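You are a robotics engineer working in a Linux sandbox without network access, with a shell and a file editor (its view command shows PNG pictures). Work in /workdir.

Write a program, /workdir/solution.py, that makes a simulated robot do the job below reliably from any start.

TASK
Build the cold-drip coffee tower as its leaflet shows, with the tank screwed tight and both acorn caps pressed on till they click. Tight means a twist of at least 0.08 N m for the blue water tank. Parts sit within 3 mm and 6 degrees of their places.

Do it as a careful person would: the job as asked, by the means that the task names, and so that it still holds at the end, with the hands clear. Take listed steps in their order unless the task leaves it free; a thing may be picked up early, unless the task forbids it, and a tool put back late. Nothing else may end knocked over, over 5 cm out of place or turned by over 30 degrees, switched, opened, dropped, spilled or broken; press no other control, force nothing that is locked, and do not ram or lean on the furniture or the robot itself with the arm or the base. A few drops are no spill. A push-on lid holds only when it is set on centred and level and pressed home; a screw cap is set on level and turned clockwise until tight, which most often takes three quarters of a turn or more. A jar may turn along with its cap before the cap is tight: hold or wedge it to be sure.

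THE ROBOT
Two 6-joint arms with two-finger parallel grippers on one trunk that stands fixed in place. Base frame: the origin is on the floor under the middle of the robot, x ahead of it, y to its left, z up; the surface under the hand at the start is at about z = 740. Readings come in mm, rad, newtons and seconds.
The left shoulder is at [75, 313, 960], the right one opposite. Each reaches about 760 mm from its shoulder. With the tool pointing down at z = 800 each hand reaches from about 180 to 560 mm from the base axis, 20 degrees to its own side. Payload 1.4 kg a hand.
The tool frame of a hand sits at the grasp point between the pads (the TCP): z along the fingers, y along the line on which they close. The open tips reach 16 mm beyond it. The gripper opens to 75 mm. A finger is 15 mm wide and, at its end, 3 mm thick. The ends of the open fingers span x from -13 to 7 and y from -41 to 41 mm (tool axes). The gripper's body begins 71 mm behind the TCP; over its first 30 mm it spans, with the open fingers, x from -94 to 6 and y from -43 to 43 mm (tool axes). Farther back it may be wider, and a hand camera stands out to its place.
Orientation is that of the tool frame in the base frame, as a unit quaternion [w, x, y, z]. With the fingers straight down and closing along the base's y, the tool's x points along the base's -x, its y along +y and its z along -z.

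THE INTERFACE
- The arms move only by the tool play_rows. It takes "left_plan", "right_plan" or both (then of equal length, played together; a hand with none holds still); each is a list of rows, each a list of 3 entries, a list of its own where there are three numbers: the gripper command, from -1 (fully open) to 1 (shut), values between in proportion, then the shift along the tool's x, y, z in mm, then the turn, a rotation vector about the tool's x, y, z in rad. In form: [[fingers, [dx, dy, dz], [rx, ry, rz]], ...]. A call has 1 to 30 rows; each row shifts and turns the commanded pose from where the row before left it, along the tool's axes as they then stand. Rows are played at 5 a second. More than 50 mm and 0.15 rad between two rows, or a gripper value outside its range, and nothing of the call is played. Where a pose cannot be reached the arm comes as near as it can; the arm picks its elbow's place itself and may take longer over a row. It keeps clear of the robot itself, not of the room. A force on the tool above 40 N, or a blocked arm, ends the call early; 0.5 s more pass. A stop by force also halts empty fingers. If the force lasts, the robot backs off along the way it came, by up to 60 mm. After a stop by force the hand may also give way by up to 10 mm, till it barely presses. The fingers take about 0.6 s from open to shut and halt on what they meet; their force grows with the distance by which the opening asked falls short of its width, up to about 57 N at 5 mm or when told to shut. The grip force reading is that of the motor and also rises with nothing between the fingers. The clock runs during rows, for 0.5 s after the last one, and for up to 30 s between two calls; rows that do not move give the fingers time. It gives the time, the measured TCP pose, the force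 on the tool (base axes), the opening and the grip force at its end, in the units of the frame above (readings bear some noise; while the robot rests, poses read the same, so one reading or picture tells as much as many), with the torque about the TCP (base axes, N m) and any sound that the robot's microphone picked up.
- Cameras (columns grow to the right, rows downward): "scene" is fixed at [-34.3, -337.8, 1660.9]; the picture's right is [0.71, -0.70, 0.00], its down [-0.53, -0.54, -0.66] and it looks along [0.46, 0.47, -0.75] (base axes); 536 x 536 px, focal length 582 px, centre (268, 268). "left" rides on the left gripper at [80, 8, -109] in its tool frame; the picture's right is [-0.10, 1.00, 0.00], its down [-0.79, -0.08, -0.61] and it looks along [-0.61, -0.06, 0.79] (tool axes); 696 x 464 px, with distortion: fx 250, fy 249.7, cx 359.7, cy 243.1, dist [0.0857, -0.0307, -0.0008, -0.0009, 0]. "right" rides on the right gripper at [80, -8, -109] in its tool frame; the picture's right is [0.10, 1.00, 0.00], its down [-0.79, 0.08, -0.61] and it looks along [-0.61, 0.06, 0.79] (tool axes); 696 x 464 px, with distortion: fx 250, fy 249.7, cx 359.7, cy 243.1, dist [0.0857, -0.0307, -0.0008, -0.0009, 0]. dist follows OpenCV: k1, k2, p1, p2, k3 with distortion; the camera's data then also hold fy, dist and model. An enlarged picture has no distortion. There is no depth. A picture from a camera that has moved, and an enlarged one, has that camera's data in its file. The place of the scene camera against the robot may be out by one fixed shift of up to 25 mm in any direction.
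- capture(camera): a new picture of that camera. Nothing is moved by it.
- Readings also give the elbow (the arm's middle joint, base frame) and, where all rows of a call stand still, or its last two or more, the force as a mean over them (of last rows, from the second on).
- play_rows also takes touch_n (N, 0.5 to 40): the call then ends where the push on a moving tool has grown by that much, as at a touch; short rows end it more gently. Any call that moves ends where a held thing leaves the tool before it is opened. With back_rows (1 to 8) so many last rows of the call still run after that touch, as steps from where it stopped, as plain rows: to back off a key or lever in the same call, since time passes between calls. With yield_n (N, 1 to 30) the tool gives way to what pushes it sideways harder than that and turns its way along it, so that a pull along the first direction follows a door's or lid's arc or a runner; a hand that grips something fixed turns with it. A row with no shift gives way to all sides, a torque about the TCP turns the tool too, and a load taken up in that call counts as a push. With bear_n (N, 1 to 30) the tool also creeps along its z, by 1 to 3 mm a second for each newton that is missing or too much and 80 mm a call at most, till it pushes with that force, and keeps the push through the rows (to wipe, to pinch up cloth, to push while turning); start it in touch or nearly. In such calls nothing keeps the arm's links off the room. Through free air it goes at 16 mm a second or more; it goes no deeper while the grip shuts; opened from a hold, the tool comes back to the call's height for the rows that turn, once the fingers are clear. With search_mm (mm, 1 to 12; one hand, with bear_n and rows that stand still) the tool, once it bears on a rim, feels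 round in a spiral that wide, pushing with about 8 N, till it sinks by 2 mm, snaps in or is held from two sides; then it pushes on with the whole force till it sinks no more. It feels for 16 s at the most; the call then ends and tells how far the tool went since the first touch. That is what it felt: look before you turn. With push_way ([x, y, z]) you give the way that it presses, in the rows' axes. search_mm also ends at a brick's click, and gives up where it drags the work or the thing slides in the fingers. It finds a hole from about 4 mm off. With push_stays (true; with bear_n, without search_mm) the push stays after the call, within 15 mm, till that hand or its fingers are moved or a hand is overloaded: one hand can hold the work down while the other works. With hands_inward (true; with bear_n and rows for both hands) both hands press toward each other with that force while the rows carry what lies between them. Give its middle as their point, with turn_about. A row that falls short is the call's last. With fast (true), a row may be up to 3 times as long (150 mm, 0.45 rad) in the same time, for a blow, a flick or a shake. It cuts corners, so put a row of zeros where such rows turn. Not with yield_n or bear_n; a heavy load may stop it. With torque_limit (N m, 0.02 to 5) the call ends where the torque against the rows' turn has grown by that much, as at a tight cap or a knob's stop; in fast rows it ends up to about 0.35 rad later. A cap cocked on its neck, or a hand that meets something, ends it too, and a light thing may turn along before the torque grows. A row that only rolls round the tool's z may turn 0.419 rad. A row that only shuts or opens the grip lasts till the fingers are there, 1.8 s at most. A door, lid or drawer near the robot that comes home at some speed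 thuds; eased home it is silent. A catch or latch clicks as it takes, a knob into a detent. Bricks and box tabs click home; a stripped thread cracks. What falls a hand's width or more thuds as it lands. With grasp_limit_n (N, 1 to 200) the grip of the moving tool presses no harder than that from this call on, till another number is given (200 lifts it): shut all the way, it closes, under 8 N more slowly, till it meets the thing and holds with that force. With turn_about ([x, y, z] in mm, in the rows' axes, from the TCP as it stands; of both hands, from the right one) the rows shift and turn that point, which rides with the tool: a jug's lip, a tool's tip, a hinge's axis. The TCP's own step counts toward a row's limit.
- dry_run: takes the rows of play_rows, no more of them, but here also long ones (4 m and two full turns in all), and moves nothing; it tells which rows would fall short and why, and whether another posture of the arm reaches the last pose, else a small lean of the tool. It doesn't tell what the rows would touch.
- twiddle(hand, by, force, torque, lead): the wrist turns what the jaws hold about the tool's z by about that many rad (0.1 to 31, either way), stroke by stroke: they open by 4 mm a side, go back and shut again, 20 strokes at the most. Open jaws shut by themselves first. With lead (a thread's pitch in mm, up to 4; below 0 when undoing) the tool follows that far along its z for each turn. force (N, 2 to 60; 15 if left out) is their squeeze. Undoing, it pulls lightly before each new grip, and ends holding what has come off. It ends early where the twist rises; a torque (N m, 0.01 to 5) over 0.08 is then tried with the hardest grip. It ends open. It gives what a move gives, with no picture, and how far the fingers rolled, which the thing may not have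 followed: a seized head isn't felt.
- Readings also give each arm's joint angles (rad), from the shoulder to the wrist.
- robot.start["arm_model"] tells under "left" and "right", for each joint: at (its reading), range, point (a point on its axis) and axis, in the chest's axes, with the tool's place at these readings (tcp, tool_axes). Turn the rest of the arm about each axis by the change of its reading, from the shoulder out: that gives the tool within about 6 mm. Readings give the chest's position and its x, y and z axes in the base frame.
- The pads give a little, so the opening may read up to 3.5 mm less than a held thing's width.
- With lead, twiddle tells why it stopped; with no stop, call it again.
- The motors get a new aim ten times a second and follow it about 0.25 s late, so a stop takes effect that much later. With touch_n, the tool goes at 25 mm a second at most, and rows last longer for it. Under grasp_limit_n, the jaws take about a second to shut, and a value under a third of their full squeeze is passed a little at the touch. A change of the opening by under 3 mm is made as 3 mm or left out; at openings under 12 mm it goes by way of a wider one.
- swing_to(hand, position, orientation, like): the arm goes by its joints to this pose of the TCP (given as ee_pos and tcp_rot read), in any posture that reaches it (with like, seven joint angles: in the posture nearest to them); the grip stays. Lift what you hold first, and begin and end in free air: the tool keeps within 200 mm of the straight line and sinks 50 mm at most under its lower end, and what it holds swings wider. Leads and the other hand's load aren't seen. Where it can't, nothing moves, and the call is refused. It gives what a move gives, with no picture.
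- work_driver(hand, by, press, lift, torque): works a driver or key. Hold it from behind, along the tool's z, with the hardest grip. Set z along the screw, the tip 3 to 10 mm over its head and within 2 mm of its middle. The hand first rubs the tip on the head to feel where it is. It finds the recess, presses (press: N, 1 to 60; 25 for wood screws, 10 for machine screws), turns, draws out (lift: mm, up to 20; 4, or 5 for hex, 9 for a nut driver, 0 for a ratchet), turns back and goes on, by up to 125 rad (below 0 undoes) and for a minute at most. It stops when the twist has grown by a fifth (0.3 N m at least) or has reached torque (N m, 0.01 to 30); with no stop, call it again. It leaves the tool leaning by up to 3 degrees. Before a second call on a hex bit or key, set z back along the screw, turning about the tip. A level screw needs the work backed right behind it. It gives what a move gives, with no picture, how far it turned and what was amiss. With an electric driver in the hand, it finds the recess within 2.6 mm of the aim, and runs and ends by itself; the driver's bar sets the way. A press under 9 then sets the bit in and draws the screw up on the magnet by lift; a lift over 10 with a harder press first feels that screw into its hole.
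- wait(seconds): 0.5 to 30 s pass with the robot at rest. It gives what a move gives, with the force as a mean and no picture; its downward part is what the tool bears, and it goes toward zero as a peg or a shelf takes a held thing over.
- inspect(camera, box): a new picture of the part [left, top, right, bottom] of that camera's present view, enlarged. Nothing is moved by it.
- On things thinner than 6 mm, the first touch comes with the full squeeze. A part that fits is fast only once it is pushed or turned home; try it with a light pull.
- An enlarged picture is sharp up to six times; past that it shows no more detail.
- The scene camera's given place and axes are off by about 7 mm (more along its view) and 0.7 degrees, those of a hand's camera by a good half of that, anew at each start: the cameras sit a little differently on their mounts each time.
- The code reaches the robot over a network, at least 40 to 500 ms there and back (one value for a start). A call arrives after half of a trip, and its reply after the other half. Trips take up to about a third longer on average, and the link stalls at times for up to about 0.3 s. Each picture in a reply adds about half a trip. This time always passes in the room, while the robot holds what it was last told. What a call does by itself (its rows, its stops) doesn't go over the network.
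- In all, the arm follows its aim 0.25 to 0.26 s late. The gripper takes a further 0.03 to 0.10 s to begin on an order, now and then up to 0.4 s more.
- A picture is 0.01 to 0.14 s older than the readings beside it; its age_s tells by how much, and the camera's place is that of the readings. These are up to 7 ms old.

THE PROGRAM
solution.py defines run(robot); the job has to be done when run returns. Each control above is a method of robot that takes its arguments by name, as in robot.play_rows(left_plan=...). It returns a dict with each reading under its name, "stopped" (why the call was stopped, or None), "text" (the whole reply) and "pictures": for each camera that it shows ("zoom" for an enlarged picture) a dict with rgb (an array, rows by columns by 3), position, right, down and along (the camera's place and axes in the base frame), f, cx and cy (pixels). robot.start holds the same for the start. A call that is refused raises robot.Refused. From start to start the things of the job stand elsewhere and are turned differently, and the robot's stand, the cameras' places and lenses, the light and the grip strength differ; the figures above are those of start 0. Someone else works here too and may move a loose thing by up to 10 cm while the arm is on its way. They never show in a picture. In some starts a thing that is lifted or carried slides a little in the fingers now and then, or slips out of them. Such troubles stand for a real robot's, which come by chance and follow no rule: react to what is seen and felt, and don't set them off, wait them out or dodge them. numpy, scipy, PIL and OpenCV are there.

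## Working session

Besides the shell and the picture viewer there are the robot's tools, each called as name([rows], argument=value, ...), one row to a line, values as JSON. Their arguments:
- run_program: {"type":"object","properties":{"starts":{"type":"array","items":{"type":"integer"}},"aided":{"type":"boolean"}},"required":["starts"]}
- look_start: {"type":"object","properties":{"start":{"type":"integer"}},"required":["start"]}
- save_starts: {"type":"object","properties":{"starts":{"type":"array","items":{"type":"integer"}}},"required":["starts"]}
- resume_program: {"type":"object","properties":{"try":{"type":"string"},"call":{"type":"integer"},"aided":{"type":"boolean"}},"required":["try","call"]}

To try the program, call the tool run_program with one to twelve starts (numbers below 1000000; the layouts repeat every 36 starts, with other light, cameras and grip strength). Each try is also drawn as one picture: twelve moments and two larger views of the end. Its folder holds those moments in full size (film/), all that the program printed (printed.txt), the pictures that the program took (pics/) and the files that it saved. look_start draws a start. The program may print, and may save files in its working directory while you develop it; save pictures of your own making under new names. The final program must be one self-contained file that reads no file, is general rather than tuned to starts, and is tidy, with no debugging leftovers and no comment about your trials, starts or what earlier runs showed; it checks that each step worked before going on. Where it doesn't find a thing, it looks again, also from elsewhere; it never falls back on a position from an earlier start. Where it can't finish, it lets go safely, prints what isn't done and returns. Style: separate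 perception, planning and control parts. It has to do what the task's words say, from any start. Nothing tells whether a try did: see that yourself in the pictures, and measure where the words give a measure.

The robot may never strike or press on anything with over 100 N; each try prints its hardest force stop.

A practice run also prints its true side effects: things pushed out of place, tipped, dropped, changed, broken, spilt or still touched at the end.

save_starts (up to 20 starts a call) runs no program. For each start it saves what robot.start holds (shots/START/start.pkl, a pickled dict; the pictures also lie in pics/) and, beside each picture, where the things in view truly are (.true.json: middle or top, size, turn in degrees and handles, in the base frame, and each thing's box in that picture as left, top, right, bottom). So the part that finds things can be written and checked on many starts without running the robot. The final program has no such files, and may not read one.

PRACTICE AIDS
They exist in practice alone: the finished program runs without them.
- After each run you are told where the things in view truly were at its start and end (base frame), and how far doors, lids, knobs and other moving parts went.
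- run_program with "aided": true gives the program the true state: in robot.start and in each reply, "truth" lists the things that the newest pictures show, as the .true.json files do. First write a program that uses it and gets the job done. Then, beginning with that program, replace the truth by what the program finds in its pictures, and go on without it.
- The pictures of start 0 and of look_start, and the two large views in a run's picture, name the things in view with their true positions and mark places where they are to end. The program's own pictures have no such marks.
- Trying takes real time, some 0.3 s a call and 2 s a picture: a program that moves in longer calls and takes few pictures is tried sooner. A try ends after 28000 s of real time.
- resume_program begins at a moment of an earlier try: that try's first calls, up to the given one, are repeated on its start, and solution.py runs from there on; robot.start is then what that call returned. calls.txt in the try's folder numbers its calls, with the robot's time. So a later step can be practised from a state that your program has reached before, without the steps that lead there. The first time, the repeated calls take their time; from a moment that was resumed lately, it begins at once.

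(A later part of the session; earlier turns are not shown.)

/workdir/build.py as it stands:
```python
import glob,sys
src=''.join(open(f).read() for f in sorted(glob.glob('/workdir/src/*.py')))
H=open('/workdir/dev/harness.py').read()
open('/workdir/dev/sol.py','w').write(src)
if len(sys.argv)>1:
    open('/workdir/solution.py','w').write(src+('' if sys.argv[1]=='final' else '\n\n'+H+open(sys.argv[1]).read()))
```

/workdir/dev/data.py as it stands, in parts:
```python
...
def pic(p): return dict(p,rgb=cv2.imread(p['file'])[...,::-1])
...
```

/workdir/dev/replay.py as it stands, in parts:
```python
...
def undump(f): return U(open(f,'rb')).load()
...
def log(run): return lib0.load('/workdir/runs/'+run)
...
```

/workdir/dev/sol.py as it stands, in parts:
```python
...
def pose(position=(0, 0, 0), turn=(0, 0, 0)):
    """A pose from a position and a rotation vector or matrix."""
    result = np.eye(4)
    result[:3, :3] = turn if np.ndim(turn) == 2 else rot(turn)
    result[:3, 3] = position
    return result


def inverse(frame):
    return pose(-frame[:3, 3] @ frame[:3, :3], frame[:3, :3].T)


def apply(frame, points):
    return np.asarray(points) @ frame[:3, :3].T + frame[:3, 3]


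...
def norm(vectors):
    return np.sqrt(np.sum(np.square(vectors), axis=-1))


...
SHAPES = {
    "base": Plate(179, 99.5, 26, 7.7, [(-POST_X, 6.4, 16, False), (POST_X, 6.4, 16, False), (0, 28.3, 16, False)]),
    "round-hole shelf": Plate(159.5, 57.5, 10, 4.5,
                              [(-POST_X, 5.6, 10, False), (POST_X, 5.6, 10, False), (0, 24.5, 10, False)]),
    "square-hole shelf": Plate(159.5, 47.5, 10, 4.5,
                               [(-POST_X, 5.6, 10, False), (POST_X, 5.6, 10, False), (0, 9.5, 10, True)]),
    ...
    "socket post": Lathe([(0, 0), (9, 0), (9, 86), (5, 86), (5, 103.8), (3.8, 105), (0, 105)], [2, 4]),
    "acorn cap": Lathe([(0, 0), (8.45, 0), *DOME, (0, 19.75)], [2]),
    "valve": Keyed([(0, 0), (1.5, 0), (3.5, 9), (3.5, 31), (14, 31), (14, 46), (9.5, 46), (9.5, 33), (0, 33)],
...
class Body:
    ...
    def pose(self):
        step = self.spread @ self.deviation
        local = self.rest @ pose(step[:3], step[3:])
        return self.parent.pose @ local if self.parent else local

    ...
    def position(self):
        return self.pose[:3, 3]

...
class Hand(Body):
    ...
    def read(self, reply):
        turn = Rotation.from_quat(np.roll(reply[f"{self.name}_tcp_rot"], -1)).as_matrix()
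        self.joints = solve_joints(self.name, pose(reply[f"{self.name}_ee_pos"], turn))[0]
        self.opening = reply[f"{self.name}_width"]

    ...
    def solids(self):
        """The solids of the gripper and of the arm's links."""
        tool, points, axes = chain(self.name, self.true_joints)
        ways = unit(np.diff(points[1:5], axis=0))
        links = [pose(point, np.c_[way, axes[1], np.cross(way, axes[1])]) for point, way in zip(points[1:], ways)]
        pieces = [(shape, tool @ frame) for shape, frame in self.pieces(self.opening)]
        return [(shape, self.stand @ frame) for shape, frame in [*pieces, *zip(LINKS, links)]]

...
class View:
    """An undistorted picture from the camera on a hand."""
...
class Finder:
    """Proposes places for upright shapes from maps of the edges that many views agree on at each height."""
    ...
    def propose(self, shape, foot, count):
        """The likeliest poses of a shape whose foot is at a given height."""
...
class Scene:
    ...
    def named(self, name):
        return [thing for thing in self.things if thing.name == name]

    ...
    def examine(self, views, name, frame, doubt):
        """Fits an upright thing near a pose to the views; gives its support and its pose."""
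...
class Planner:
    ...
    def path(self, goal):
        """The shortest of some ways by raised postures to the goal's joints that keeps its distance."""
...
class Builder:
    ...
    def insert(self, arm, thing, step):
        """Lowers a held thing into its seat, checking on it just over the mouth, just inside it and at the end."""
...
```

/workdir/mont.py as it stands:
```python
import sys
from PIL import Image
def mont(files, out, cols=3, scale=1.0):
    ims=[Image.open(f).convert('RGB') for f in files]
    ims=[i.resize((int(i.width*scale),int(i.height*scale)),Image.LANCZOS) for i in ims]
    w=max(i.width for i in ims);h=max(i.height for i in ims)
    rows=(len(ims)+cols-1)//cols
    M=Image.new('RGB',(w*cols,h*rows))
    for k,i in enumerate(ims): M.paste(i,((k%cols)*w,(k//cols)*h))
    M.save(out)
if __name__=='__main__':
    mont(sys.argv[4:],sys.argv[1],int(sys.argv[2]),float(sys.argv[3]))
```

```bash
cd /workdir && ls dev; wc -l dev/mock.py; sed -n 1,60p dev/mock.py | cut -c1-200; cat dev/mockall.sh; cat dev/rd.py | head -30
```

```text
__pycache__
bench.py
brief.py
cal.py
data.py
dims.py
e1.py
e2.py
ed.py
events.py
fitkin.py
harness.py
jolts.py
lib0.py
mkscene.py
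mock.py
mockall.sh
ortho.py
plantest.py
plot.py
rd.py
replay.py
sfm.py
shape.py
shape2.py
shelfmap.py
sol.py
t1.py
tails.sh
thr.py
trim.py
trim2.py
truecam.py
truth.py
x_head.py
49 dev/mock.py
import sys; sys.path.insert(0,'/workdir/dev')
from data import *
import sol,traceback,glob
class U(pickle.Unpickler):
    def persistent_load(s,k): return SHAPES[k]
def undump(f): return U(open(f,'rb')).load()
START=pickle.load(open('/workdir/shots/0/start.pkl','rb'))
rng=np.random.default_rng(0)
class Fake:
    Refused=RuntimeError
    def __init__(s): s.start=START;s.T={h:lib0.readpose(START,h) for h in HANDS};s.w={h:75. for h in HANDS};s.t=0;s.worst=(99,)
    def reply(s):
        r=dict(stopped=None,text='',heard='snap')
        for h,T in s.T.items(): r[h+'_ee_pos']=T[:3,3];r[h+'_tcp_rot']=np.roll(Rotation.from_matrix(T[:3,:3]).as_quat(),1);r[h+'_width']=s.w[h];r[h+'_moment']=[0,0,0];r[h+'_wrist_force']=[0,0,0]
        return r
    def wait(s,**k): return s.reply()
    def play_rows(s,**k):
        for h in HANDS:
            for g,d,w in k.get(h+'_plan',[]):
                assert norm(np.array(d))<=50 and norm(np.array(w))<=0.15,'row too long'
                s.T[h]=s.T[h]@pose(d,w);s.t+=0.2
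                assert solve_joints(h,s.T[h])[1]>0,'unreachable row'
                H=s.B.hands[h];p=apply(H.at(solve_joints(h,s.T[h])[0]).pose,PINCH)
                near=[PARTS[t.name].width for t in s.B.scene.things if t.name==s.name and norm((t.position-p)[:2])<8 and -5<(p-t.position)[2]<t.shape.height+5]
                s.w[h]=max([(1-g)*37.5]+near+[PARTS[t.name].width for t in s.B.scene.held_by(H)])
        s.t+=0.7;return s.reply()
class FakeFit:
    def support(s,*b): return 0.8
def look(self,hands,points,groups,*a,**k):
    t=groups[-1][-1]
    if isinstance(t.parent,Hand): t.deviation=rng.normal(0,0.1,6)
    return FakeFit()
Eyes.look=look;Arm.FRICTION_LAG=np.zeros(6);Arm.STIFFNESS=Arm.STIFFNESS*1e3
def desc(T): return '%.0f/%+.0f'%(np.degrees(np.arccos(-T[2,2])),np.degrees(np.arctan2(T[1,2],T[0,2])))
def play(S,label,verbose=True):
    R=Fake();B=R.B=Builder(R);B.scene=B.eyes.scene=S;B.hands=S.hands;S.begin_tower();S.tray=S.fixtures[2][1];log=[];t0=time.time()
    for t in S.things: t.shape=SHAPES[t.name]
    for n,a in B.arms.items(): a.hand,a.hands=S.hands[n],list(S.hands.values());a.hand.read(START)
    pick=B.pick;draw=B.draw
    B.pick=lambda arm,thing,tool:(log.append(thing.name[:3]+arm.hand.name[0].upper()+desc(tool)),pick(arm,thing,tool))
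    B.draw=lambda *a:(log.append('DRAW'),draw(*a))
    sw=Planner.swing if not hasattr(Planner,'sw') else Planner.sw;Planner.sw=sw;Planner.swing=lambda *a:(lambda r:(log.append('sw%.0f'%(r/DEG)),r)[1])(sw(*a))
    sol.print=lambda *a,**k:None
    try:
        for step in STEPS: R.name=step[0];B.build(step)
        print(label,'ok %.0fs cpu %.0f'%(R.t,time.time()-t0),' '.join(l for l in log if verbose or l[3]!='L'))
    except Exception as e: print(label,'FAIL',step,repr(e),[f.name for f in traceback.extract_tb(e.__traceback__)][1:],' '.join(log[-3:]))
if __name__=='__main__':
    for s in sys.argv[1:]: play(pickle.load(open(f'tmp/scene{s}.pkl','rb')),s)
cd /workdir; (python3 dev/mock.py 2 3 4 5 6 7 & python3 dev/mock.py 8 9 10 11 12 13; wait) | awk '{s="";for(i=6;i<=NF;i++) if($i ~ /DRAW|R[0-9]/ || $2=="FAIL") s=s" "$i; printf "%s %s %s %s %s;  ", $1,$2,$3,$4,s}'
import sys; sys.path.insert(0,'/workdir/dev')
import lib0,numpy as np
L=lib0.load('/workdir/runs/'+sys.argv[1]);last={}
for n in range(int(sys.argv[2]),min(int(sys.argv[3])+1,len(L))):
    e=L[n];r=e['r']
    if e['name']=='inspect': continue
    h=e['tag']['h'];T={}
    for t in r.get('truth') or []:
        k=t['name'][:7]+t['name'][-2:];k+="'"*(k in T);T[k]='%d,%d,%d/%d/%d'%(*t['centre'],t['yaw'],t['tilt'])
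    ch=' '.join(k+':'+v for k,v in T.items() if last and last.get(k)!=v and (len(sys.argv)<5 or any(a in k for a in sys.argv[4:])));last=T
    print(n,'t%.1f'%r['time_s'],e['tag']['where'][-2],*r[h+'_ee_pos'],'w',r[h+'_width'],'g',r[h+'_grip_force'],'F',*r[h+'_wrist_force'],r.get('heard',''),ch)
```

```bash
cd /workdir && sed -n 265,285p runs/016_start0/out.txt | cut -c1-230; echo; sed -n 230,251p runs/016_start4/out.txt | cut -c1-200; echo;  tail -12 runs/016_start18/out.txt | cut -c1-200
```

```text
STEP ('tank', 0)
  look 123 c804 t1019 cpu0.1 tank sup 0.77 moved [-0.1 -1.2  0.1  0.   0.   0. ] hand 1.1
   steer 5 True [ 0.1 -0.3 -0.4] rot [0.1 0.1 0. ]
   shut left 55.5 tilt 25 head -36 hand moved [-0.   0.5 -0.   0.  -0.  -0. ]
  look 124 c812 t1030 cpu0.1 tank sup 0.60 moved [ 0.3 -1.   0.1  0.1 -0.1 -0.1] hand 0.0
  look 125 c816 t1038 cpu1.9 tank sup 0.54 moved [ 0.6  1.4  0.3  0.3 -0.1 -0. ] tower 0 0 0 0 0 58 0 0 0 66 26 80 65 63 87 off seat [-2.1 -3.1 35.1] tilt 1.0 hand 1.3 1.1
   lower 1 True -0.9,0.2,2.6 -1.2,-0.2,-1.1 rot [ 0.2  0.4 -0.4]
  look 126 c820 t1043 cpu1.7 tank sup 0.51 moved [-0.9 -0.3  0.   0.   0.1 -0.1] tower 0 0 0 0 0 48 0 0 30 60 15 80 60 68 67 off seat [-0.8 -0.2 15.8] tilt 0.6 hand 0.9 1.1
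   lower 13 False -0.8,-0.2,10.8 -1.3,0.1,10.6 -1.1,0.3,10.1 0.4,-0.2,8.6 -0.5,0.4,3.7 0.7,0.1,3.9 2.9,0.5,2.4 2.8,0.6,2.5 2.7,0.3,2.4 1.7,1.4,2.0 1.4,0.9,1.7 0.0,-0.0,1.6 0.3,0.4,1.6 -0.3,1.4,2.1 rot [0.4 1.2 0. ]
  look 127 c835 t1057 cpu2.6 tank sup 0.48 moved [ 3.2 -1.9  0.2 -1.3 -5.  -0.1] tower 0 0 0 0 0 51 0 0 50 59 43 54 59 55 43 off seat [-4.2 -1.8  6.3] tilt 3.9 hand 1.1 2.8
   lower 11 False -4.2,-1.8,6.8 -4.5,-2.5,7.5 -4.2,-1.4,7.2 -3.9,-0.9,6.6 -2.8,-0.5,6.8 -2.2,-0.7,6.9 -0.9,-0.2,7.0 0.3,0.1,6.7 0.7,0.0,6.5 0.8,0.2,6.3 2.1,0.4,6.5 0.3,1.1,6.9 rot [-0.5 -3.2  0.1]
  look 128 c848 t1071 cpu2.6 tank sup 0.48 moved [-0.4 -1.1  0.1  0.   0.  -0.1] tower 0 0 0 0 0 60 0 0 61 67 47 61 62 54 44 off seat [-4.5 -1.9  6.5] tilt 3.3 hand 1.4 2.6
  look 129 c851 t1076 cpu2.1 tank sup 0.57 moved [ 0.3  1.9 -0.7  0.3  0.   0. ] tower 0 0 0 0 0 71 0 0 60 67 19 83 73 65 10 off seat [-6.1 -0.2 28.5] tilt 2.7 hand 1.0 0.9
   lower 5 False -2.2,0.4,10.6 -2.0,0.7,10.5 0.1,0.9,10.4 0.2,-0.0,10.3 1.1,0.7,9.9 1.1,0.3,11.1 rot [-0.1 -1.3 -0. ]
  look 130 c859 t1085 cpu1.8 tank sup 0.52 moved [ 0.1  0.2  0.   0.2  0.2 -0.2] tower 0 0 0 0 0 75 0 0 56 65 72 86 74 60 13 off seat [-5.5 -1.7 27.7] tilt 1.1 hand 1.2 1.5
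   lower 5 False -5.5,-1.7,14.7 -4.4,-1.2,14.5 -3.4,-0.0,14.3 -2.4,0.5,14.2 -1.8,0.2,14.1 -1.7,0.2,14.9 rot [-0.1 -1.4  0.1]
  look 131 c866 t1092 cpu2.2 tank sup 0.51 moved [-0.7  0.2  0.6  0.3  0.4 -0.1] tower 0 0 0 0 0 72 0 60 60 72 72 81 62 65 13 off seat [-5.1 -2.9 28.6] tilt 1.0 hand 2.0 1.4
   lower 5 False -5.1,-2.9,23.6 -4.8,-2.4,23.3 -3.4,-1.7,23.1 -2.3,-1.3,23.1 0.1,-1.6,23.0 0.3,-1.4,23.5 rot [-0.3 -1.4  0.2]
  look 132 c873 t1100 cpu1.3 tank sup 0.57 moved [-1.4 -0.1 -0.1  0.1  1.8  0.2] tower 0 0 0 0 0 75 0 55 73 74 70 84 69 64 13 off seat [-2.8 -3.1 28.3] tilt 0.5 hand 1.1 1.5
  look 133 c876 t1103 cpu1.6 tank sup 0.60 moved [ 0.2  1.  -0.7 -0.1  0.1  0.1] tower 0 0 0 0 0 72 0 0 62 76 71 80 80 67 12 off seat [-5.   1.  28.3] tilt 1.1 hand 1.4 1.6
   lower 5 False -5.5,-1.0,11.1 -5.0,0.4,10.5 -3.1,0.0,10.3 -0.6,-0.7,10.3 -0.1,-0.5,10.1 -0.4,0.0,10.3 rot [ 0.  -1.1  0.1]

STEP ('square-hole shelf', 0)
  look 112 c735 t826 cpu0.1 square- sup 0.88 moved [ 1.   0.7 -0.   0.   0.  -0. ] hand 0.4
   shut left 0.0 tilt 36 head 17 hand moved [ 1.4  0.   1.1 -0.   0.1  0. ]
   steer 4 True [ 0.6  0.6 -0.2] rot [-0.  -0.3  0.2]
   steer 5 False [2.7 1.3 2. ] rot [ 0.3 -0.7 -0.1]
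  look 113 c749 t848 cpu0.1 square- sup 0.91 moved [5.2 0.9 0.2 0.  0.  0.5] hand 0.5
  look 114 c751 t852 cpu0.1 square- sup 0.93 moved [-0.2 -0.3  0.1  0.   0.   0.2] hand 0.6
   steer 3 True [ 0.4  0.6 -1. ] rot [ 0.1 -0.1  0. ]
   shut left 48.1 tilt 20 head -43 hand moved [ 0.  -0.2 -0.   0.1  0.1 -0. ]
  look 115 c757 t860 cpu0.1 square- sup 0.76 moved [-0.2 -2.5  0.1 -0.5  0.2 -0.3] hand 0.0
  look 116 c761 t869 cpu1.0 square- sup 0.83 moved [ 0.7  2.2 -0.6  0.7 -0.1  0.5] tower 74 45 0 0 0 61 50 50 79 84 69 off seat [ 1.4  5.4 44.7] tilt 0.9 hand 1.6 1.4
   lower 2 True -0.5,0.5,3.3 -1.1,0.5,0.9 -0.3,0.1,-0.2 rot [0.4 0.3 0.1]
  look 117 c766 t873 cpu0.8 square- sup 0.81 moved [ 0.3  1.3  0.  -0.1  0.   0.1] tower 76 45 0 0 0 47 37 67 68 85 72 off seat [-0.5  1.3 25.8] tilt 0.5 hand 2.4 1.7
   lower 2 True -0.5,1.3,3.8 -0.4,0.6,1.4 -0.4,-0.2,-1.0 rot [ 0.   0.9 -1.4]
  look 118 c770 t876 cpu0.5 square- sup 0.82 moved [-0.4 -1.1  0.2 -0.   0.1 -0.2] tower 71 51 0 0 0 62 58 58 75 88 70 off seat [-1.3 -1.3 21.2] tilt 0.9 hand 1.7 1.4
   lower 9 True -1.3,-1.3,7.2 -1.3,-1.5,5.5 -1.0,-1.0,5.0 -0.9,-0.8,5.1 -0.9,-0.7,5.1 1.2,0.2,6.1 1.2,-0.5,5.9 0.1,-1.2,3.7 -0.1,0.2,1.9 -0.2,-0.0,-0.3 rot [-0.1  1.1 -0.1]
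  look 119 c781 t885 cpu0.5 square- sup 0.82 moved [-0.1 -0.5  0.3  0.1  0.  -0. ] tower 76 31 0 0 0 63 59 60 76 85 76 off seat [-0.7 -1.3 13.9] tilt 1.1 hand 1.4 1.4
   lower 8 True -0.7,-1.3,14.4 -0.6,-0.9,10.6 -0.5,-1.1,9.6 0.7,-0.7,8.7 -0.1,0.0,4.4 -0.8,-0.1,1.8 -0.0,0.3,1.8 1.4,0.7,1.1 1.9,-0.5,0.4 rot [ 0.1  1.1 -0.5]
  look 120 c791 t893 cpu0.6 square- sup 0.83 moved [-0.2 -1.3  0.3 -0.2 -0.1 -0.1] tower 76 46 0 0 0 64 65 65 77 88 60 off seat [-0.3 -0.4  0.3] tilt 1.0 hand 0.9 1.4
   shut left 48.8 tilt 19 head -36 hand moved [ 0.5 -0.1 -0.1  0.  -0.   0. ]
  look 121 c796 t898 cpu0.8 square- sup 0.92 moved [ 0.9 -0.5 -0.1  0.1  0.1 -0.3] tower 77 41 0 0 0 67 67 68 74 84 72 off seat [ 0.  -0.4 -0. ] tilt 0.2 hand 1.2 1.3
CHECKPOINT 12 call 796 t 898.2 cpu 92 rss 221 08:07

   lower 9 True -0.3,-0.5,18.3 -0.6,0.3,15.3 0.3,-0.1,14.1 0.1,0.1,11.5 -0.0,-0.1,9.4 -0.3,-0.0,7.2 0.1,0.2,4.7 0.3,0.4,2.0 1.4,-0.1,0.9 1.6,-0.3,0.5 rot [0.3 1.6 0. ]
  look 57 c380 t638 cpu0.4 cup sup 0.80 moved [ 0.4  0.   0.3 -0.1 -0.1  0. ] tower 48 70 70 73 75 87 82 off seat [-0.2  0.4  0.3] tilt 1.5 hand 1.0 1.9
   shut left 51.6 tilt 24 head -10 hand moved [0. 0. 0. 0. 0. 0.]
  look 58 c385 t647 cpu0.4 cup sup 0.76 moved [-0.3  0.3  0.   0.   0.1  0.2] tower 56 74 80 77 72 89 80 off seat [0.4 0.2 0.1] tilt 0.1 hand 1.7 1.8
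CHECKPOINT 7 call 385 t 646.6 cpu 52 rss 228 07:56
STEP ('filter', 0)
  look 59 c388 t657 cpu0.0 filter sup 0.85 moved [ 1.2 -1.4 -0.   0.   0.   0. ] hand 0.5
   steer 1 True [-0.1 -0.4 -0.2] rot [-0.  -0.1 -0. ]
   shut left 0.0 tilt 25 head -24 hand moved [-1.7  0.1  0.3 -0.1 -0.1 -0.1]
the filter isn't where it should be
FAIL Setback('not found: filter') [('run', 1961), ('accomplish', 1861), ('recover', 1853), ('seek', 1590)]
CHECKPOINT end call 475 t 819.0 cpu 56 rss 228 07:59
```

```bash
cd /workdir && python3 dev/rd.py 016_start0 818 852 tank valve base | cut -c1-170 | head -36; python3 mont.py tmp/m.png 1 0.9 runs/016_start0/L/126.jpg runs/016_start0/L/127.jpg
```

```text
818 t1042.8 nudge 503.6 209.5 1038.9 w 55.5 g 16.1 F -3.2 0.7 -1.8  
821 t1046.1 nudge 503.2 209.8 1038.7 w 55.5 g 16.5 F -0.1 0.8 -0.5  
822 t1047.0 nudge 503.6 210.3 1038.1 w 55.5 g 16.3 F -7.1 0.3 -4.5  
823 t1048.0 nudge 504.9 209.7 1036.7 w 55.5 g 15.3 F -1.6 0.2 -1.2  
824 t1048.9 nudge 504.7 210.1 1031.6 w 55.5 g 16.5 F -4.6 0.7 -2.2  
825 t1049.8 nudge 505.7 209.9 1031.8 w 55.5 g 15.9 F -0.1 -0.3 0.8  
826 t1050.8 nudge 507.6 210.1 1030.4 w 55.5 g 17.3 F 0.0 0.4 -0.1  
827 t1051.7 nudge 507.5 210.2 1030.5 w 55.5 g 16.5 F 0.5 -0.6 0.9  
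828 t1052.6 nudge 507.4 209.9 1030.4 w 55.5 g 15.9 F 2.2 -1.8 2.6  
829 t1053.6 nudge 506.5 210.9 1030.0 w 55.5 g 16.7 F 0.2 -0.8 1.6  
830 t1054.5 nudge 506.2 210.5 1029.7 w 55.5 g 16.4 F 3.4 0.2 4.5  
831 t1055.4 nudge 505.1 209.4 1029.5 w 55.5 g 16.2 F -5.3 1.4 -0.7  
832 t1056.4 nudge 505.3 209.9 1029.6 w 55.5 g 16.5 F 0.5 -0.3 2.9  
833 t1057.3 nudge 504.8 210.9 1030.0 w 55.5 g 16.7 F -4.9 -0.2 -4.2  
836 t1061.5 nudge 504.5 210.3 1030.7 w 55.5 g 16.6 F 1.9 -0.2 0.9  
837 t1062.4 nudge 504.9 211.3 1030.4 w 55.5 g 16.7 F -3.6 0.0 -1.9  
838 t1063.4 nudge 505.2 212.0 1029.8 w 55.5 g 16.0 F -5.4 1.3 -4.9  
839 t1064.3 nudge 506.2 212.3 1030.0 w 55.5 g 16.4 F -4.9 1.0 -3.1  
840 t1065.2 nudge 506.9 212.1 1030.1 w 55.5 g 16.6 F -5.3 1.3 -2.5  
841 t1066.2 nudge 508.2 212.7 1030.2 w 55.5 g 16.4 F -4.2 -0.1 -3.4  
842 t1067.1 nudge 509.4 212.7 1029.9 w 55.5 g 16.6 F -4.6 1.4 -3.7  
843 t1068.0 nudge 509.8 212.8 1029.7 w 55.5 g 16.1 F -4.7 0.7 -1.3  
844 t1069.0 nudge 510.1 212.8 1029.4 w 55.5 g 16.0 F -1.9 1.0 0.3  
845 t1069.9 nudge 511.3 213.0 1029.6 w 55.5 g 16.7 F 0.7 0.1 2.6  
846 t1070.8 nudge 509.8 213.6 1030.0 w 55.5 g 16.5 F -4.0 1.3 -2.7  
849 t1075.8 follow 506.3 214.5 1051.7 w 55.5 g 16.5 F -3.9 0.6 -5.2  
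852 t1080.1 follow 511.9 215.2 1050.3 w 55.5 g 16.7 F -5.8 0.6 -2.4  
```

View /workdir/tmp/m.png

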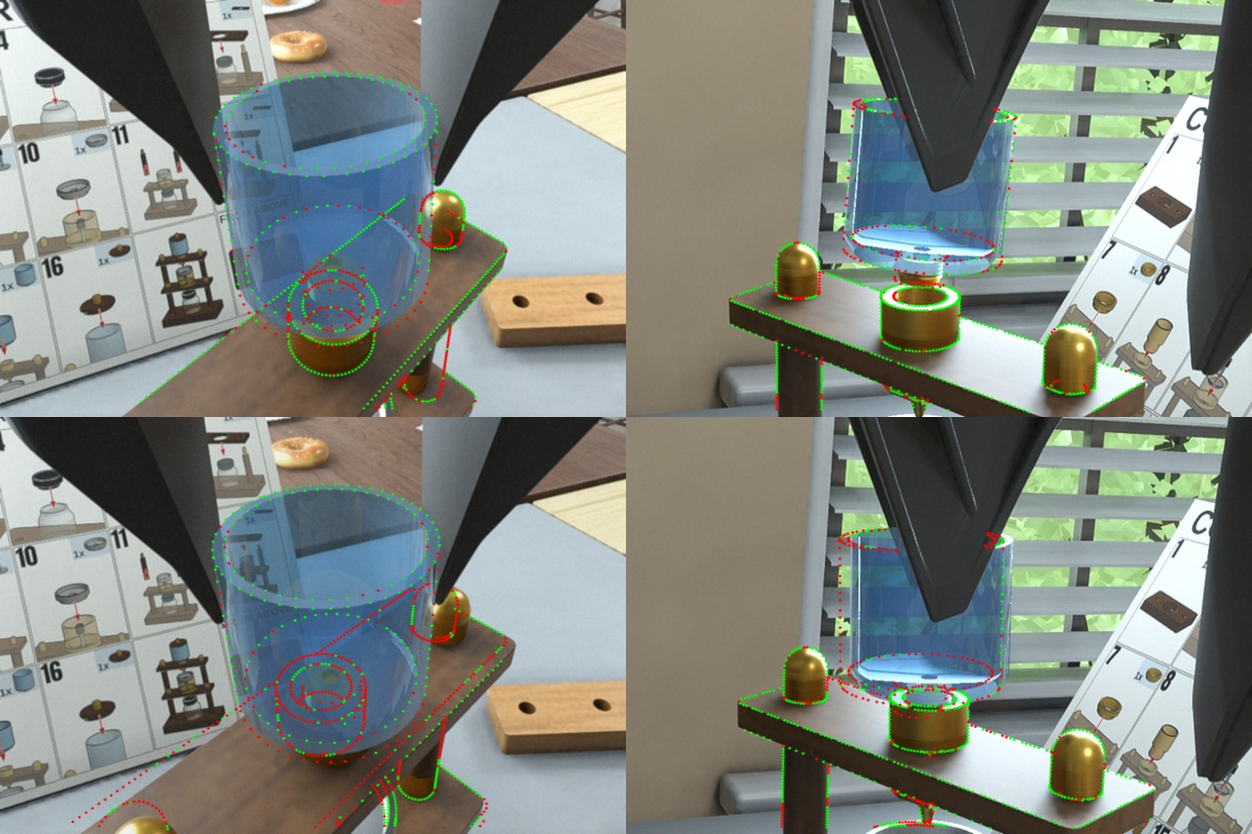

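```bash
cd /workdir && cat src/41_fit.py; sed -n '/^class Body/,/^class View/p' src/20_shapes.py src/40_perception.py | head -120
```

```text
def edge_field(image, floor):
    """For each pixel the doubled angle of its gradient, as a vector that nears length 1 above the floor."""
    smooth = cv2.GaussianBlur(image.astype(np.float32), (0, 0), 0.7)
    dx, dy = (cv2.Sobel(smooth, -1, x, 1 - x, scale=1 / 8) for x in (1, 0))
    xx, yy, xy = (cv2.transform(product, np.ones((1, 3))) for product in (dx * dx, dy * dy, dx * dy))
    power = xx + yy
    power += cv2.GaussianBlur(power, (0, 0), 2.5) + np.float32(floor ** 2)
    return cv2.merge([(xx - yy) / power, 2 * xy / power])


def doubled(normals):
    return np.c_[normals[:, 0] ** 2 - normals[:, 1] ** 2, 2 * normals[:, 0] * normals[:, 1]].astype(np.float32)


class Outline:
    """Points on those edges of a body that a view should show."""
    MOST_POINTS = 200
    FAINTEST = 1.5

    def __init__(self, view, body, solids):
        self.view, self.body = view, body
        frame, camera = body.pose, view.camera
        eye = apply(inverse(frame), camera[:3, 3])
        rows = body.shape.edges(eye, max(1.2, 3 * norm(eye) / view.focal))
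        local = apply(inverse(camera) @ frame, rows[:, :3])
        pixels = local[:, :2] / np.maximum(local[:, 2:], 1e-3) * view.focal + view.centre
        rows = rows[np.all((pixels > 5) & (pixels < view.size - 6), axis=1)]
        rows = rows[~hidden(apply(frame, rows[:, :3]), camera[:3, 3], solids)]
        self.rows = rows[np.linspace(0, len(rows) - 1, min(len(rows), self.MOST_POINTS)).astype(int)]
        self.tolerance = np.hypot(0.6, 0.2 * view.focal / np.median(norm(local)))

    def project(self, free=()):
        """Pixels and normals of the points, and how the pixels move with the deviations of the free bodies."""
        frame, camera = self.body.pose, inverse(self.view.camera)
        points = apply(frame, self.rows[:, :3])
        local = apply(camera, points)
        slopes = local[:, :2] / local[:, 2:]
        by_shift = (camera[:2, :3] - slopes[..., None] * camera[2, :3]) * self.view.focal / local[:, 2:, None]
        tangents = unit(np.einsum("nij,nj->ni", by_shift, self.rows[:, 3:] @ frame[:3, :3].T))
        twists = np.zeros((6, len(free), 6))
        for index, body in enumerate(free):
            sign = (body in self.body.lineage()) - (body is self.view.hand)
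            if sign:
                twists[:, index] = sign * body.twists()
        moves = np.concatenate([by_shift, np.cross(points[:, None], by_shift)], axis=2) @ twists.reshape(6, -1)
        return slopes * self.view.focal + self.view.centre, tangents[:, ::-1] * [-1, 1], moves

    def offsets(self, pixels, normals, reach):
        """How far (px) along each normal the likeliest edge lies in the picture; infinite where none does."""
        along = np.arange(-int(reach) - 4, int(reach) + 5)
        spots = (pixels[:, None, None] + along[:, None] * normals[:, None, None]
                 + np.arange(-2, 3)[:, None, None] * (normals[:, ::-1] * [1, -1])[:, None, None])
        strips = cv2.remap(self.view.image, spots.reshape(len(pixels), -1, 2).astype(np.float32), None, cv2.INTER_LINEAR,
                           borderMode=cv2.BORDER_REPLICATE).reshape(len(pixels), 5, -1, 3).astype(np.float32)
        strips = (strips[:, :, :-2] + 2 * strips[:, :, 1:-1] + strips[:, :, 2:]) / 4
        profile = strips.mean(axis=1)
        slope = norm(profile[:, 2:] - profile[:, :-2]) / 2
        askew = norm(strips[:, 4] + strips[:, 3] - strips[:, 1] - strips[:, 0])[:, 2:-2] / 6
        before, peak, after, along = slope[:, :-2], slope[:, 1:-1], slope[:, 2:], along[3:-3]
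        is_edge = (peak > before) & (peak >= after) & (peak > self.FAINTEST) & (peak > 1.7 * askew)
        merit = is_edge * peak ** 0.7 * np.exp(-1.5 * (along / reach) ** 2)
        exact = along + (before - after) / 2 / np.minimum(before - 2 * peak + after, -1e-6)
        return np.take_along_axis(np.where(is_edge, exact, np.inf), merit.argmax(axis=1)[:, None], axis=1)[:, 0]

    def matches(self):
        """For each point, whether the picture has an edge there."""
        return np.abs(self.offsets(*self.project()[:2], 3 * self.tolerance)) < 1.2 * self.tolerance


class Fit:
    """Moves the free bodies, within their spreads, till the outlines lie on the pictures' edges."""
    FEWEST_POINTS = 8
    SURE = 0.55

    def __init__(self, free):
        self.free, self.outlines = free, []
        self.information = np.eye(6 * len(free))

    def nudge(self, step):
        for body, part in zip(self.free, step.reshape(-1, 6)):
            body.deviation = body.deviation + part

    def add(self, views, bodies, solids, search=False):
        outlines = [Outline(view, body, solids) for view in views for body in bodies]
        outlines = [outline for outline in outlines if len(outline.rows) >= self.FEWEST_POINTS]
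        self.outlines = self.outlines + outlines
        if outlines and search:
            self.search(outlines)
            self.refine((4, 3, 2))

    def search(self, outlines):
        """Tries a grid over the three ways in which some outlines are least sure, and takes the best."""
        views = list(dict.fromkeys(outline.view for outline in outlines))
        field = np.hstack([edge_field(view.image, 2 * Outline.FAINTEST) for view in views])
        pixels, normals, moves = map(np.concatenate, zip(*(outline.project(self.free) for outline in outlines)))
        pixels[:, 0] += np.concatenate([[views.index(outline.view) * outline.view.size[0]] * len(outline.rows)
                                        for outline in outlines])
        few = slice(None, None, 1 + len(pixels) // 220)
        pixels, normals, moves = pixels[few], doubled(normals[few]), moves[few]
        root = np.linalg.cholesky(np.linalg.inv(self.information))
        _, sizes, ways = np.linalg.svd((moves @ root).reshape(2 * len(pixels), -1), full_matrices=False)
        sizes, ways = sizes[:3] / np.sqrt(len(pixels)) + 1e-6, ways[:3] @ root.T
        pitch = next(pitch for pitch in 2.5 * 1.2 ** np.arange(60) if np.prod(2 * (3 * sizes // pitch) + 1) < 5000)
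        centres, spans = np.zeros((1, 3)), 3 * sizes
        while pitch > 1.2:
            steps = [np.arange(-(span // pitch), span // pitch + 1) * pitch for span in spans]
            tries = (centres[:, None] + np.stack(np.meshgrid(*steps), axis=-1).reshape(-1, 3) / sizes).reshape(-1, 3)
            spots = pixels + (tries @ (moves @ ways.T).reshape(-1, 3).T).reshape(len(tries), -1, 2)
            found = cv2.remap(cv2.GaussianBlur(field, (0, 0), 0.45 * pitch), spots.astype(np.float32), None, cv2.INTER_LINEAR)
            merit = found.reshape(len(tries), -1) @ normals.ravel() * np.exp(-norm(tries) ** 2 / 40)
            centres, spans, pitch = tries[np.argsort(-merit)[:60]], np.minimum(spans, pitch / 2), pitch / 2
        self.nudge(centres[0] @ ways)

    def search_wider(self, body, views, screens):
        """Seeks a poorly fitted body, with all that rests on it, over a wider range; keeps a clearly better fit."""
        group = list(dict.fromkeys(outline.body for outline in self.outlines if body in outline.body.lineage()))
        support = self.support(*group)
        if support < self.SURE and self.count(*group) >= 4 * self.FEWEST_POINTS:
            outlines, spread, deviations = self.outlines, body.spread, [other.deviation for other in self.free]
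            self.outlines = [outline for outline in outlines if outline.body not in group]
            body.spread = 4 * spread
            for member in [body, *group]:
                member.deviation = np.zeros(6)
            self.refine((2,))
            self.add(views, group, screens(), search=True)
            self.redraw(views, group, screens())
            if self.support(*group) < max(support + 0.1, 0.8 * self.SURE):
                self.outlines, body.spread = outlines, spread
                for other, deviation in zip(self.free, deviations):
                    other.deviation = deviation

    def redraw(self, views, bodies, solids):
        """Works out anew which edges the bodies show where they now are, and fits again."""
        self.outlines = [outline for outline in self.outlines if outline.body not in bodies]
        self.add(views, bodies, solids)
        self.refine((4, 3, 2, 2))

    def refine(self, reaches):
        for reach in reaches:
            self.information = np.eye(len(self.information))
            pull = -np.concatenate([body.deviation for body in self.free])
            for outline in self.outlines:
                pixels, normals, moves = outline.project(self.free)
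                misses = outline.offsets(pixels, normals, reach * outline.tolerance) / outline.tolerance
                found = np.isfinite(misses)
                rows, misses = np.einsum("ni,nij->nj", normals, moves)[found] / outline.tolerance, misses[found]
                weights = min(1.0, 40 / len(pixels)) / (1 + (2.5 * misses / reach) ** 2)
                self.information += rows.T @ (rows * weights[:, None])
                pull += rows.T @ (misses * weights)
            self.nudge(np.linalg.solve(self.information, pull))

    def count(self, *bodies):
        return sum(len(outline.rows) for outline in self.outlines if outline.body in bodies)

    def support(self, *bodies):
        """The share of the bodies' edge points that the pictures bear out; few points count for less."""
        matches = sum(outline.matches().sum() for outline in self.outlines if outline.body in bodies)
        return matches / (self.count(*bodies) + self.FEWEST_POINTS)
class Body:
    """Something that rests on a parent, off its resting pose by deviation (in units of its spread)."""

    def __init__(self, name="", shape=None):
        self.name, self.shape = name, shape
        self.parent, self.rest, self.spread, self.deviation = None, np.eye(4), np.zeros((6, 6)), np.zeros(6)

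    def settle(self, frame, spread, parent=None, axes=None):
        """Rests it at a pose; the spread (3 in mm, 3 in degrees) holds in its own axes, or in those given."""
        self.parent, self.deviation = parent, np.zeros(6)
        self.rest = inverse(parent.pose) @ frame if parent else frame
        self.spread = np.diag(np.multiply(spread, [1, 1, 1, DEG, DEG, DEG]))
        if axes is not None:
            self.spread = adjoint(inverse(frame) @ axes) @ self.spread

    @property
    def pose(self):
        step = self.spread @ self.deviation
        local = self.rest @ pose(step[:3], step[3:])
        return self.parent.pose @ local if self.parent else local

    @property
    def position(self):
        return self.pose[:3, 3]

    def twists(self):
        """The twist about the base origin that each unit of deviation gives."""
        return adjoint(self.pose) @ self.spread

    def lineage(self):
        return [self] + (self.parent.lineage() if self.parent else [])


class Hand(Body):
    """Where a tool truly is: on its stand, by the joint readings plus their offsets, sag under weight and play."""
    PLAY = np.array([0.12, 0.08, 0.08, 0.13, 0.13, 0.13]) * DEG
    WEIGHT_CENTRE = (-35.0, 0.0, -100.0)

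    def __init__(self, name, start):
        super().__init__(name)
        self.spread = np.diag(self.PLAY)
        self.stand, self.offsets, self.sag, self.lens = np.eye(4), np.zeros(6), np.zeros(6), 1.0
        self.read(start)
        picture = start["pictures"][name]
        axes = Rotation.from_matrix(np.c_[picture["right"], picture["down"], picture["along"]]).as_matrix()
        self.mount = inverse(forward(name, self.joints)) @ pose(picture["position"], axes)

    def read(self, reply):
        turn = Rotation.from_quat(np.roll(reply[f"{self.name}_tcp_rot"], -1)).as_matrix()
        self.joints = solve_joints(self.name, pose(reply[f"{self.name}_ee_pos"], turn))[0]
        self.opening = reply[f"{self.name}_width"]

    def levers(self, joints):
        """The lever (m) of the gripper's weight about each joint."""
        tool, points, axes = chain(self.name, joints)
        return np.cross(apply(tool, self.WEIGHT_CENTRE) - points, axes)[:, 2] / 1000

    def error(self, joints):
        """True joint angles less read ones."""
        return self.offsets + self.sag * self.levers(joints) + self.spread @ self.deviation

    @property
    def true_joints(self):
        return self.joints + self.error(self.joints)

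    @property
    def pose(self):
        return self.stand @ forward(self.name, self.true_joints)

    def joint_twists(self):
        _, points, axes = chain(self.name, self.true_joints)
        return adjoint(self.stand) @ np.vstack([np.cross(points, axes).T, axes.T])

    def twists(self):
        return self.joint_twists() @ self.spread

    def pieces(self, opening):
        """The gripper's solids in tool axes."""
        fingers = [(piece, pose((0, side * opening / 2, 0))) for side in FINGERS for piece in FINGERS[side]]
        return fingers + [(piece, np.eye(4)) for piece in PALM] + [(CAMERA_CASE, self.mount)]

    def solids(self):
        """The solids of the gripper and of the arm's links."""
        tool, points, axes = chain(self.name, self.true_joints)
        ways = unit(np.diff(points[1:5], axis=0))
        links = [pose(point, np.c_[way, axes[1], np.cross(way, axes[1])]) for point, way in zip(points[1:], ways)]
        pieces = [(shape, tool @ frame) for shape, frame in self.pieces(self.opening)]
        return [(shape, self.stand @ frame) for shape, frame in [*pieces, *zip(LINKS, links)]]

    def joints_for(self, tool):
        """The readings at which the tool truly has a pose, and the room that they leave to the arm's limits."""
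        joints, room = solve_joints(self.name, inverse(self.stand) @ tool)
        joints = joints - self.error(joints - self.error(joints))
        return joints, min(room, *(joints - JOINT_LOW), *(JOINT_HIGH - joints))

    def at(self, joints, opening=None):
        """A copy of this hand in another posture."""
        other = copy.copy(self)
        other.joints, other.opening = joints, self.opening if opening is None else opening
        return other


class View:
```

```bash
cd /workdir && cat dev/bench.py dev/replay.py | cut -c1-220; ls runs/016_start18/pics | tail -42 | tr '\n' ' '; cat dev/data.py | head -30 | cut -c1-200
```

```text
from replay import *
import collections
S=collections.defaultdict(list)
for run in sys.argv[1:]:
    for k in looks(run):
        (scene,hands,points,groups,*_),views,truth=load_look(run,k)
        if len(groups)>1: scene.straighten()
        t=time.process_time();fit=eyes_for(scene,views).look(hands,points,groups);t=time.process_time()-t
        thing=groups[-1][-1];kind='tower' if len(groups)>1 else 'held' if isinstance(thing.parent,Hand) else 'stand'
        S[thing.name,kind].append(fit.support(thing));bad=[];E=[]
        for b in sum(groups,[]):
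            c=apply(b.pose,(0,0,b.shape.height/2));T=[np.array(x['centre']) for x in truth if x['name']==TRUE.get(b.name,b.name)]
            e=min((c-x for x in T),key=norm) if T else None
            if fit.count(b)>=32:
                if e is not None and norm(e)<40: E.append((b,e))
                if fit.support(b)<0.4 and not b.shape.clear and b.name not in('cork pad','filter') or b is thing and fit.support(b)<0.5: bad.append('%s %d/%.2f'%(b.name[:6],fit.count(b),fit.support(b)))
        if len(E)>1:
            m=np.median([e for _,e in E],axis=0);bad+=['%s off %s %.2f'%(b.name[:6],(e-m).round(1),fit.support(b)) for b,e in E if norm(e-m)>1.7]
        if bad or t>2.5: print(run,k,kind,thing.name[:6],'%.1fs'%t,bad)
for kind in ('stand','held','tower'): print(kind,' '.join('%s %.2f'%(k[0][:4],min(v)) for k,v in S.items() if k[1]==kind))
import sys; sys.path.insert(0,'/workdir/dev')
from data import *
import glob,sol
np.set_printoptions(precision=2,suppress=True,linewidth=220)
class U(pickle.Unpickler):
    def persistent_load(s,k): return SHAPES[k]
def undump(f): return U(open(f,'rb')).load()
@functools.lru_cache(2)
def log(run): return lib0.load('/workdir/runs/'+run)
def looks(run): return sorted(int(os.path.basename(f)[:3]) for f in glob.glob(f'/workdir/runs/{run}/L/*.views'))
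def load_look(run,k):
    d=undump(f'/workdir/runs/{run}/L/{k:03d}.pkl');V=pickle.load(open(f'/workdir/runs/{run}/L/{k:03d}.views','rb'))
    L=log(run);views=[View(pic(L[c]['r']['pictures']['zoom']),h) for (c,_,_),h in zip(V,d[1])]
    return d,views,L[V[-1][0]]['r'].get('truth') or []
def eyes_for(scene,views):
    E=Eyes(None,scene);it=iter(views);E.close_up=lambda h,p:next(it);return E
def overlay(view, outlines):
    return draw(view,outlines)[::-1,::-1]
481_zoom.json 481_zoom.png 484_zoom.json 484_zoom.png 486_zoom.json 486_zoom.png 488_zoom.json 488_zoom.png 490_zoom.json 490_zoom.png 492_zoom.json 492_zoom.png 494_zoom.json 494_zoom.png 496_zoom.json 496_zoom.png 498_zoom.json 498_zoom.png 501_zoom.json 501_zoom.png 503_zoom.json 503_zoom.png 506_zoom.json 506_zoom.png 508_zoom.json 508_zoom.png 510_zoom.json 510_zoom.png 512_zoom.json 512_zoom.png 514_zoom.json 514_zoom.png 516_zoom.json 516_zoom.png 518_zoom.json 518_zoom.png 520_zoom.json 520_zoom.png 522_zoom.json 522_zoom.png 524_zoom.json 524_zoom.png import sys,os; sys.path.insert(0,'/workdir/dev')
os.environ['OPENBLAS_NUM_THREADS']='1'
from sol import *
import lib0,pickle,time
cv2.setNumThreads(1)
def pic(p): return dict(p,rgb=cv2.imread(p['file'])[...,::-1])
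def survey_data(run):
    L=lib0.load(run);hands={h:Hand(h,L[0]['r']) for h in HANDS};wide=[];near=[];truth={}
    for e in L:
        for t in e['r'].get('truth',[]) or []: truth[(t['name'],*t['centre'])]=t
        if 'left_ee_pos' in e['r']:
            for h in hands.values(): h.read(e['r'])
        if e['name']=='inspect' and len(near)<20:
            p=pic(e['r']['pictures']['zoom'])
            if e['kw']['box'][0]==0: wide.append(View(p,copy.copy(hands[e['kw']['camera']])))
            else: near.append(View(p,wide[-1].hand))
    return hands,wide,near,list(truth.values())
def calibrated(s):
    run=f'runs/008_start{s}';_,wide,near,truth=survey_data(run);hands,P,X=pickle.load(open(run+'/cal.pkl','rb'))
    for a,b,p in zip(wide,near,P): a.hand=b.hand=p
    return hands,wide,near,truth,X
TRUE={'base':'tower base','carafe':'small carafe','funnel':'carafe funnel','collar':'brass collar','cup':'amber brew cup','filter':'stemmed filter','dish':'drip dish','valve':'drip valve','lid':'tank 
def draw(view,outlines,scale=1,crop=None):
    im=np.ascontiguousarray(view.image[...,::-1]);o=np.zeros(2);P=[(a.project()[0],a.matches()) for a in outlines if a.view is view]
    if crop and P:
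        u=np.vstack([p for p,_ in P]);c=(u.min(0)+u.max(0))/2;scale=crop/(np.ptp(u,axis=0).max()*1.2+8);o=crop/2-scale*c
        im=cv2.warpAffine(im,np.c_[np.eye(2)*scale,o],(crop,crop),flags=cv2.INTER_CUBIC)
    for p,m in P:
        for a,k in zip(p*scale+o,m): cv2.circle(im,(int(a[0]*16),int(a[1]*16)),14,(0,255,0) if k else (0,0,255),-1,cv2.LINE_AA,4)
    return im
```

```bash
cd /workdir && python3 build.py && cat > tmp/f18.py <<'E'
import sys; sys.path.insert(0,'/workdir/dev')
from replay import *
run='016_start18';L=log(run);S,_=undump(f'runs/{run}/L/state_end.pkl');V=[]
for n,e in enumerate(L):
    if 'left_ee_pos' in e['r']:
        for h in S.hands.values(): h.read(e['r'])
    if e['name']=='inspect' and n>392:
        V.append(View(pic(e['r']['pictures']['zoom']),copy.copy(S.hands[e['kw']['camera']])))
        t=[t for t in e['r'].get('truth',[]) if 'filter' in t['name']]
        if t: T=t[0]
print(len(V),T['centre'],T['tilt'],[(t.name,t.position[:2].round()) for t in S.things if norm(t.position[:2]-T['centre'][:2])<110])
c=np.array([*T['centre'][:2],740.])
for vs in (V[:len(V)//2],V[len(V)//2:]):
    F=Finder(vs,(250,-340),(850,730))
    for f in F.propose(SHAPES['filter'],740,12): print(f[:2,3],round(S.examine(vs,'filter',f,3)[0],2),end=' ')
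    print('\ntrue',S.examine(vs,'filter',pose(c),3)[0])
ims=[]
for v in V:
    l=apply(inverse(v.camera),c+(0,0,20));u=l[:2]/l[2]*v.focal+v.centre
    if l[2]>0 and np.all(u>0) and np.all(u<v.size): ims.append(cv2.getRectSubPix(v.image,(150,150),tuple(map(float,u)))[::-1,::-1,::-1])
ims=ims[:16]+[0*ims[0]]*(16-len(ims));cv2.imwrite('tmp/m.png',np.vstack([np.hstack(ims[:8]),np.hstack(ims[8:16])]))
E
python3 tmp/f18.py; grep -n "def top_edges" -A14 src/20_shapes.py | head -60
```

```text
40 [499.0, 92.0, 765.0] 0 [('valve', array([507., -16.])), ('two-pin post', array([534., 146.]))]
[497.5   91.25] 0.28 [ 463.75 -232.5 ] 0.11 [377.5  65. ] 0.08 [392.5   51.25] 0.11 [ 451.25 -225.  ] 0.1 [323.75 -86.25] 0.11 [543.75 550.  ] 0.14 [573.75 430.  ] 0.13 [387.5   68.75] 0.08 [ 458.75 -237.5 ] 0.15 [ 473.75 -225.  ] 0.07 [376.25  58.75] 0.09 
true 0.28696194635059263
[497.5  90. ] 0.33 [373.75  62.5 ] 0.17 [ 465.  -232.5] 0.1 [383.75  53.75] 0.09 [391.25  55.  ] 0.14 [ 291.25 -303.75] 0.13 [603.75 432.5 ] 0.09 [ 457.5  -128.75] 0.18 [ 453.75 -218.75] 0.1 [ 452.5 -230. ] 0.13 [ 473.75 -223.75] 0.07 [375.   47.5] 0.17 
true 0.3959866220735786
66:    def top_edges(self, step):
67-        return np.vstack([circle(*self.profile[index], step) for index in self.rims])
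68-
69-    def edges(self, eye, step):
70-        eye_radius, eye_angle = np.hypot(eye[0], eye[1]) + 1e-9, np.arctan2(eye[1], eye[0])
71-        rows = []
72-        for index, (radius, height) in enumerate(self.profile):
73-            before, after = self.normals[index - 1], self.normals[index]
74-            end = self.profile[(index + 1) % len(self.profile)]
75-            if radius > 0:
76-                ring = circle(radius, height, step)
77-                sight = np.c_[ring[:, :2] @ eye[:2] / radius - radius, eye[2] - ring[:, 2]]
78-                faces = (sight @ before > 0).astype(int) + (sight @ after > 0)
79-                crease = before @ after < (0.8 if max(before[1], after[1]) > 0.99 else 0.6)
80-                rows.append(ring[(faces == 1) | ((faces == 2) & crease)])
--
120:    def top_edges(self, step):
121-        rows = [self.rim(self.height, 1.5 * step)]
122-        for centre, half, _, square in self.holes:
123-            if square:
124-                corners = [[centre + x * half, y * half, self.height] for x, y in ((1, 1), (-1, 1), (-1, -1), (1, -1))]
125-                rows += [segment(corners[k - 1], corners[k], step) for k in range(4)]
126-            else:
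127-                rows.append(circle(half, self.height, step, (centre, 0)))
128-        return np.vstack(rows)
129-
130-    def edges(self, eye, step):
131-        foot = self.rim(0.0, 3 * step)
132-        facing = np.sum(np.cross(foot[:, 3:], UP) * (eye - foot[:, :3]), axis=1) > 0
133-        return np.vstack([self.top_edges(step), foot[facing]])
134-
```

View /workdir/tmp/m.png

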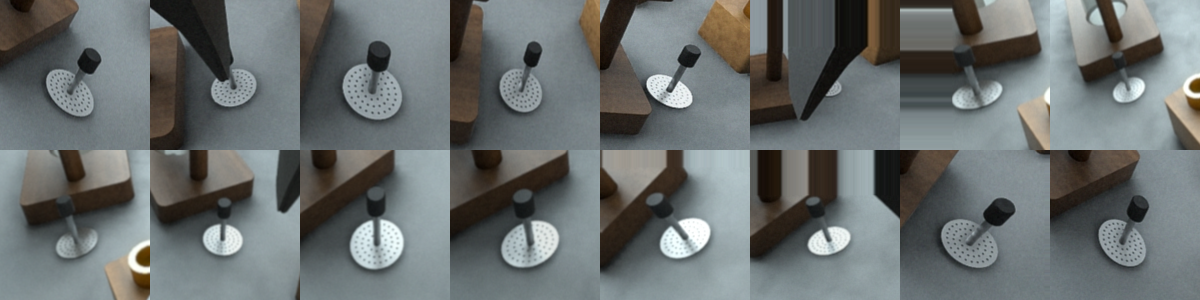

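```bash
cd /workdir && sed -i '/^for vs in/,$d' tmp/f18.py && cat >> tmp/f18.py <<'E'
names=['filter','dish','lid','acorn cap','tank','valve']
def report(vs):
    print(' '.join('%s %.2f'%(n[:4],S.examine(vs,n,pose(c) if n=='filter' else S.named(n)[0].pose,3)[0]) for n in names))
for vs in (V[:20],V[20:]):
    report(vs);t=time.time()
    for v in vs:
        fit=Fit([v.hand]);fit.add([v],S.things,[(t.shape,t.pose) for t in S.things if not t.shape.clear]+v.hand.solids(),search=True)
    print(time.time()-t,np.array([norm(v.hand.deviation) for v in vs]));report(vs)
    report(vs[:10]);report(vs[10:])
    F=Finder(vs,(250,-340),(850,730))
    for f in F.propose(SHAPES['filter'],740,6): print(f[:2,3],round(S.examine(vs,'filter',f,3)[0],2),end=' ')
    print()
E
python3 tmp/f18.py
```

```text
40 [499.0, 92.0, 765.0] 0 [('valve', array([507., -16.])), ('two-pin post', array([534., 146.]))]
filt 0.29 dish 0.27 lid 0.54 acor 0.40 tank 0.31 valv 0.32
1.8509690761566162 [0.92 2.26 2.37 3.15 2.8  3.24 2.02 0.53 3.   0.99 1.22 2.26 2.07 3.11 2.73 1.17 2.15 0.99 1.63 2.64]
filt 0.53 dish 0.70 lid 0.73 acor 0.71 tank 0.55 valv 0.74
filt 0.65 dish 0.58 lid 0.65 acor 0.61 tank 0.53 valv 0.77
filt 0.61 dish 0.74 lid 0.74 acor 0.72 tank 0.55 valv 0.75
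[498.75  91.25] 0.54 [ 467.5  -231.25] 0.1 [575. 430.] 0.15 [393.75  52.5 ] 0.11 [376.25  65.  ] 0.1 [ 461.25 -235.  ] 0.1 
filt 0.40 dish 0.31 lid 0.42 acor 0.31 tank 0.24 valv 0.29
1.7872354984283447 [1.89 3.06 3.31 2.05 1.86 3.45 3.02 1.1  3.51 1.56 1.66 1.57 2.17 2.36 2.94 1.92 3.11 1.11 0.77 1.46]
filt 0.66 dish 0.66 lid 0.76 acor 0.75 tank 0.58 valv 0.67
filt 0.69 dish 0.70 lid 0.68 acor 0.71 tank 0.36 valv 0.77
filt 0.63 dish 0.64 lid 0.76 acor 0.74 tank 0.60 valv 0.71
[498.75  92.5 ] 0.65 [375.    63.75] 0.18 [ 465.   -233.75] 0.13 [395.   57.5] 0.18 [383.75  68.75] 0.13 [ 457.5  -128.75] 0.17 
```

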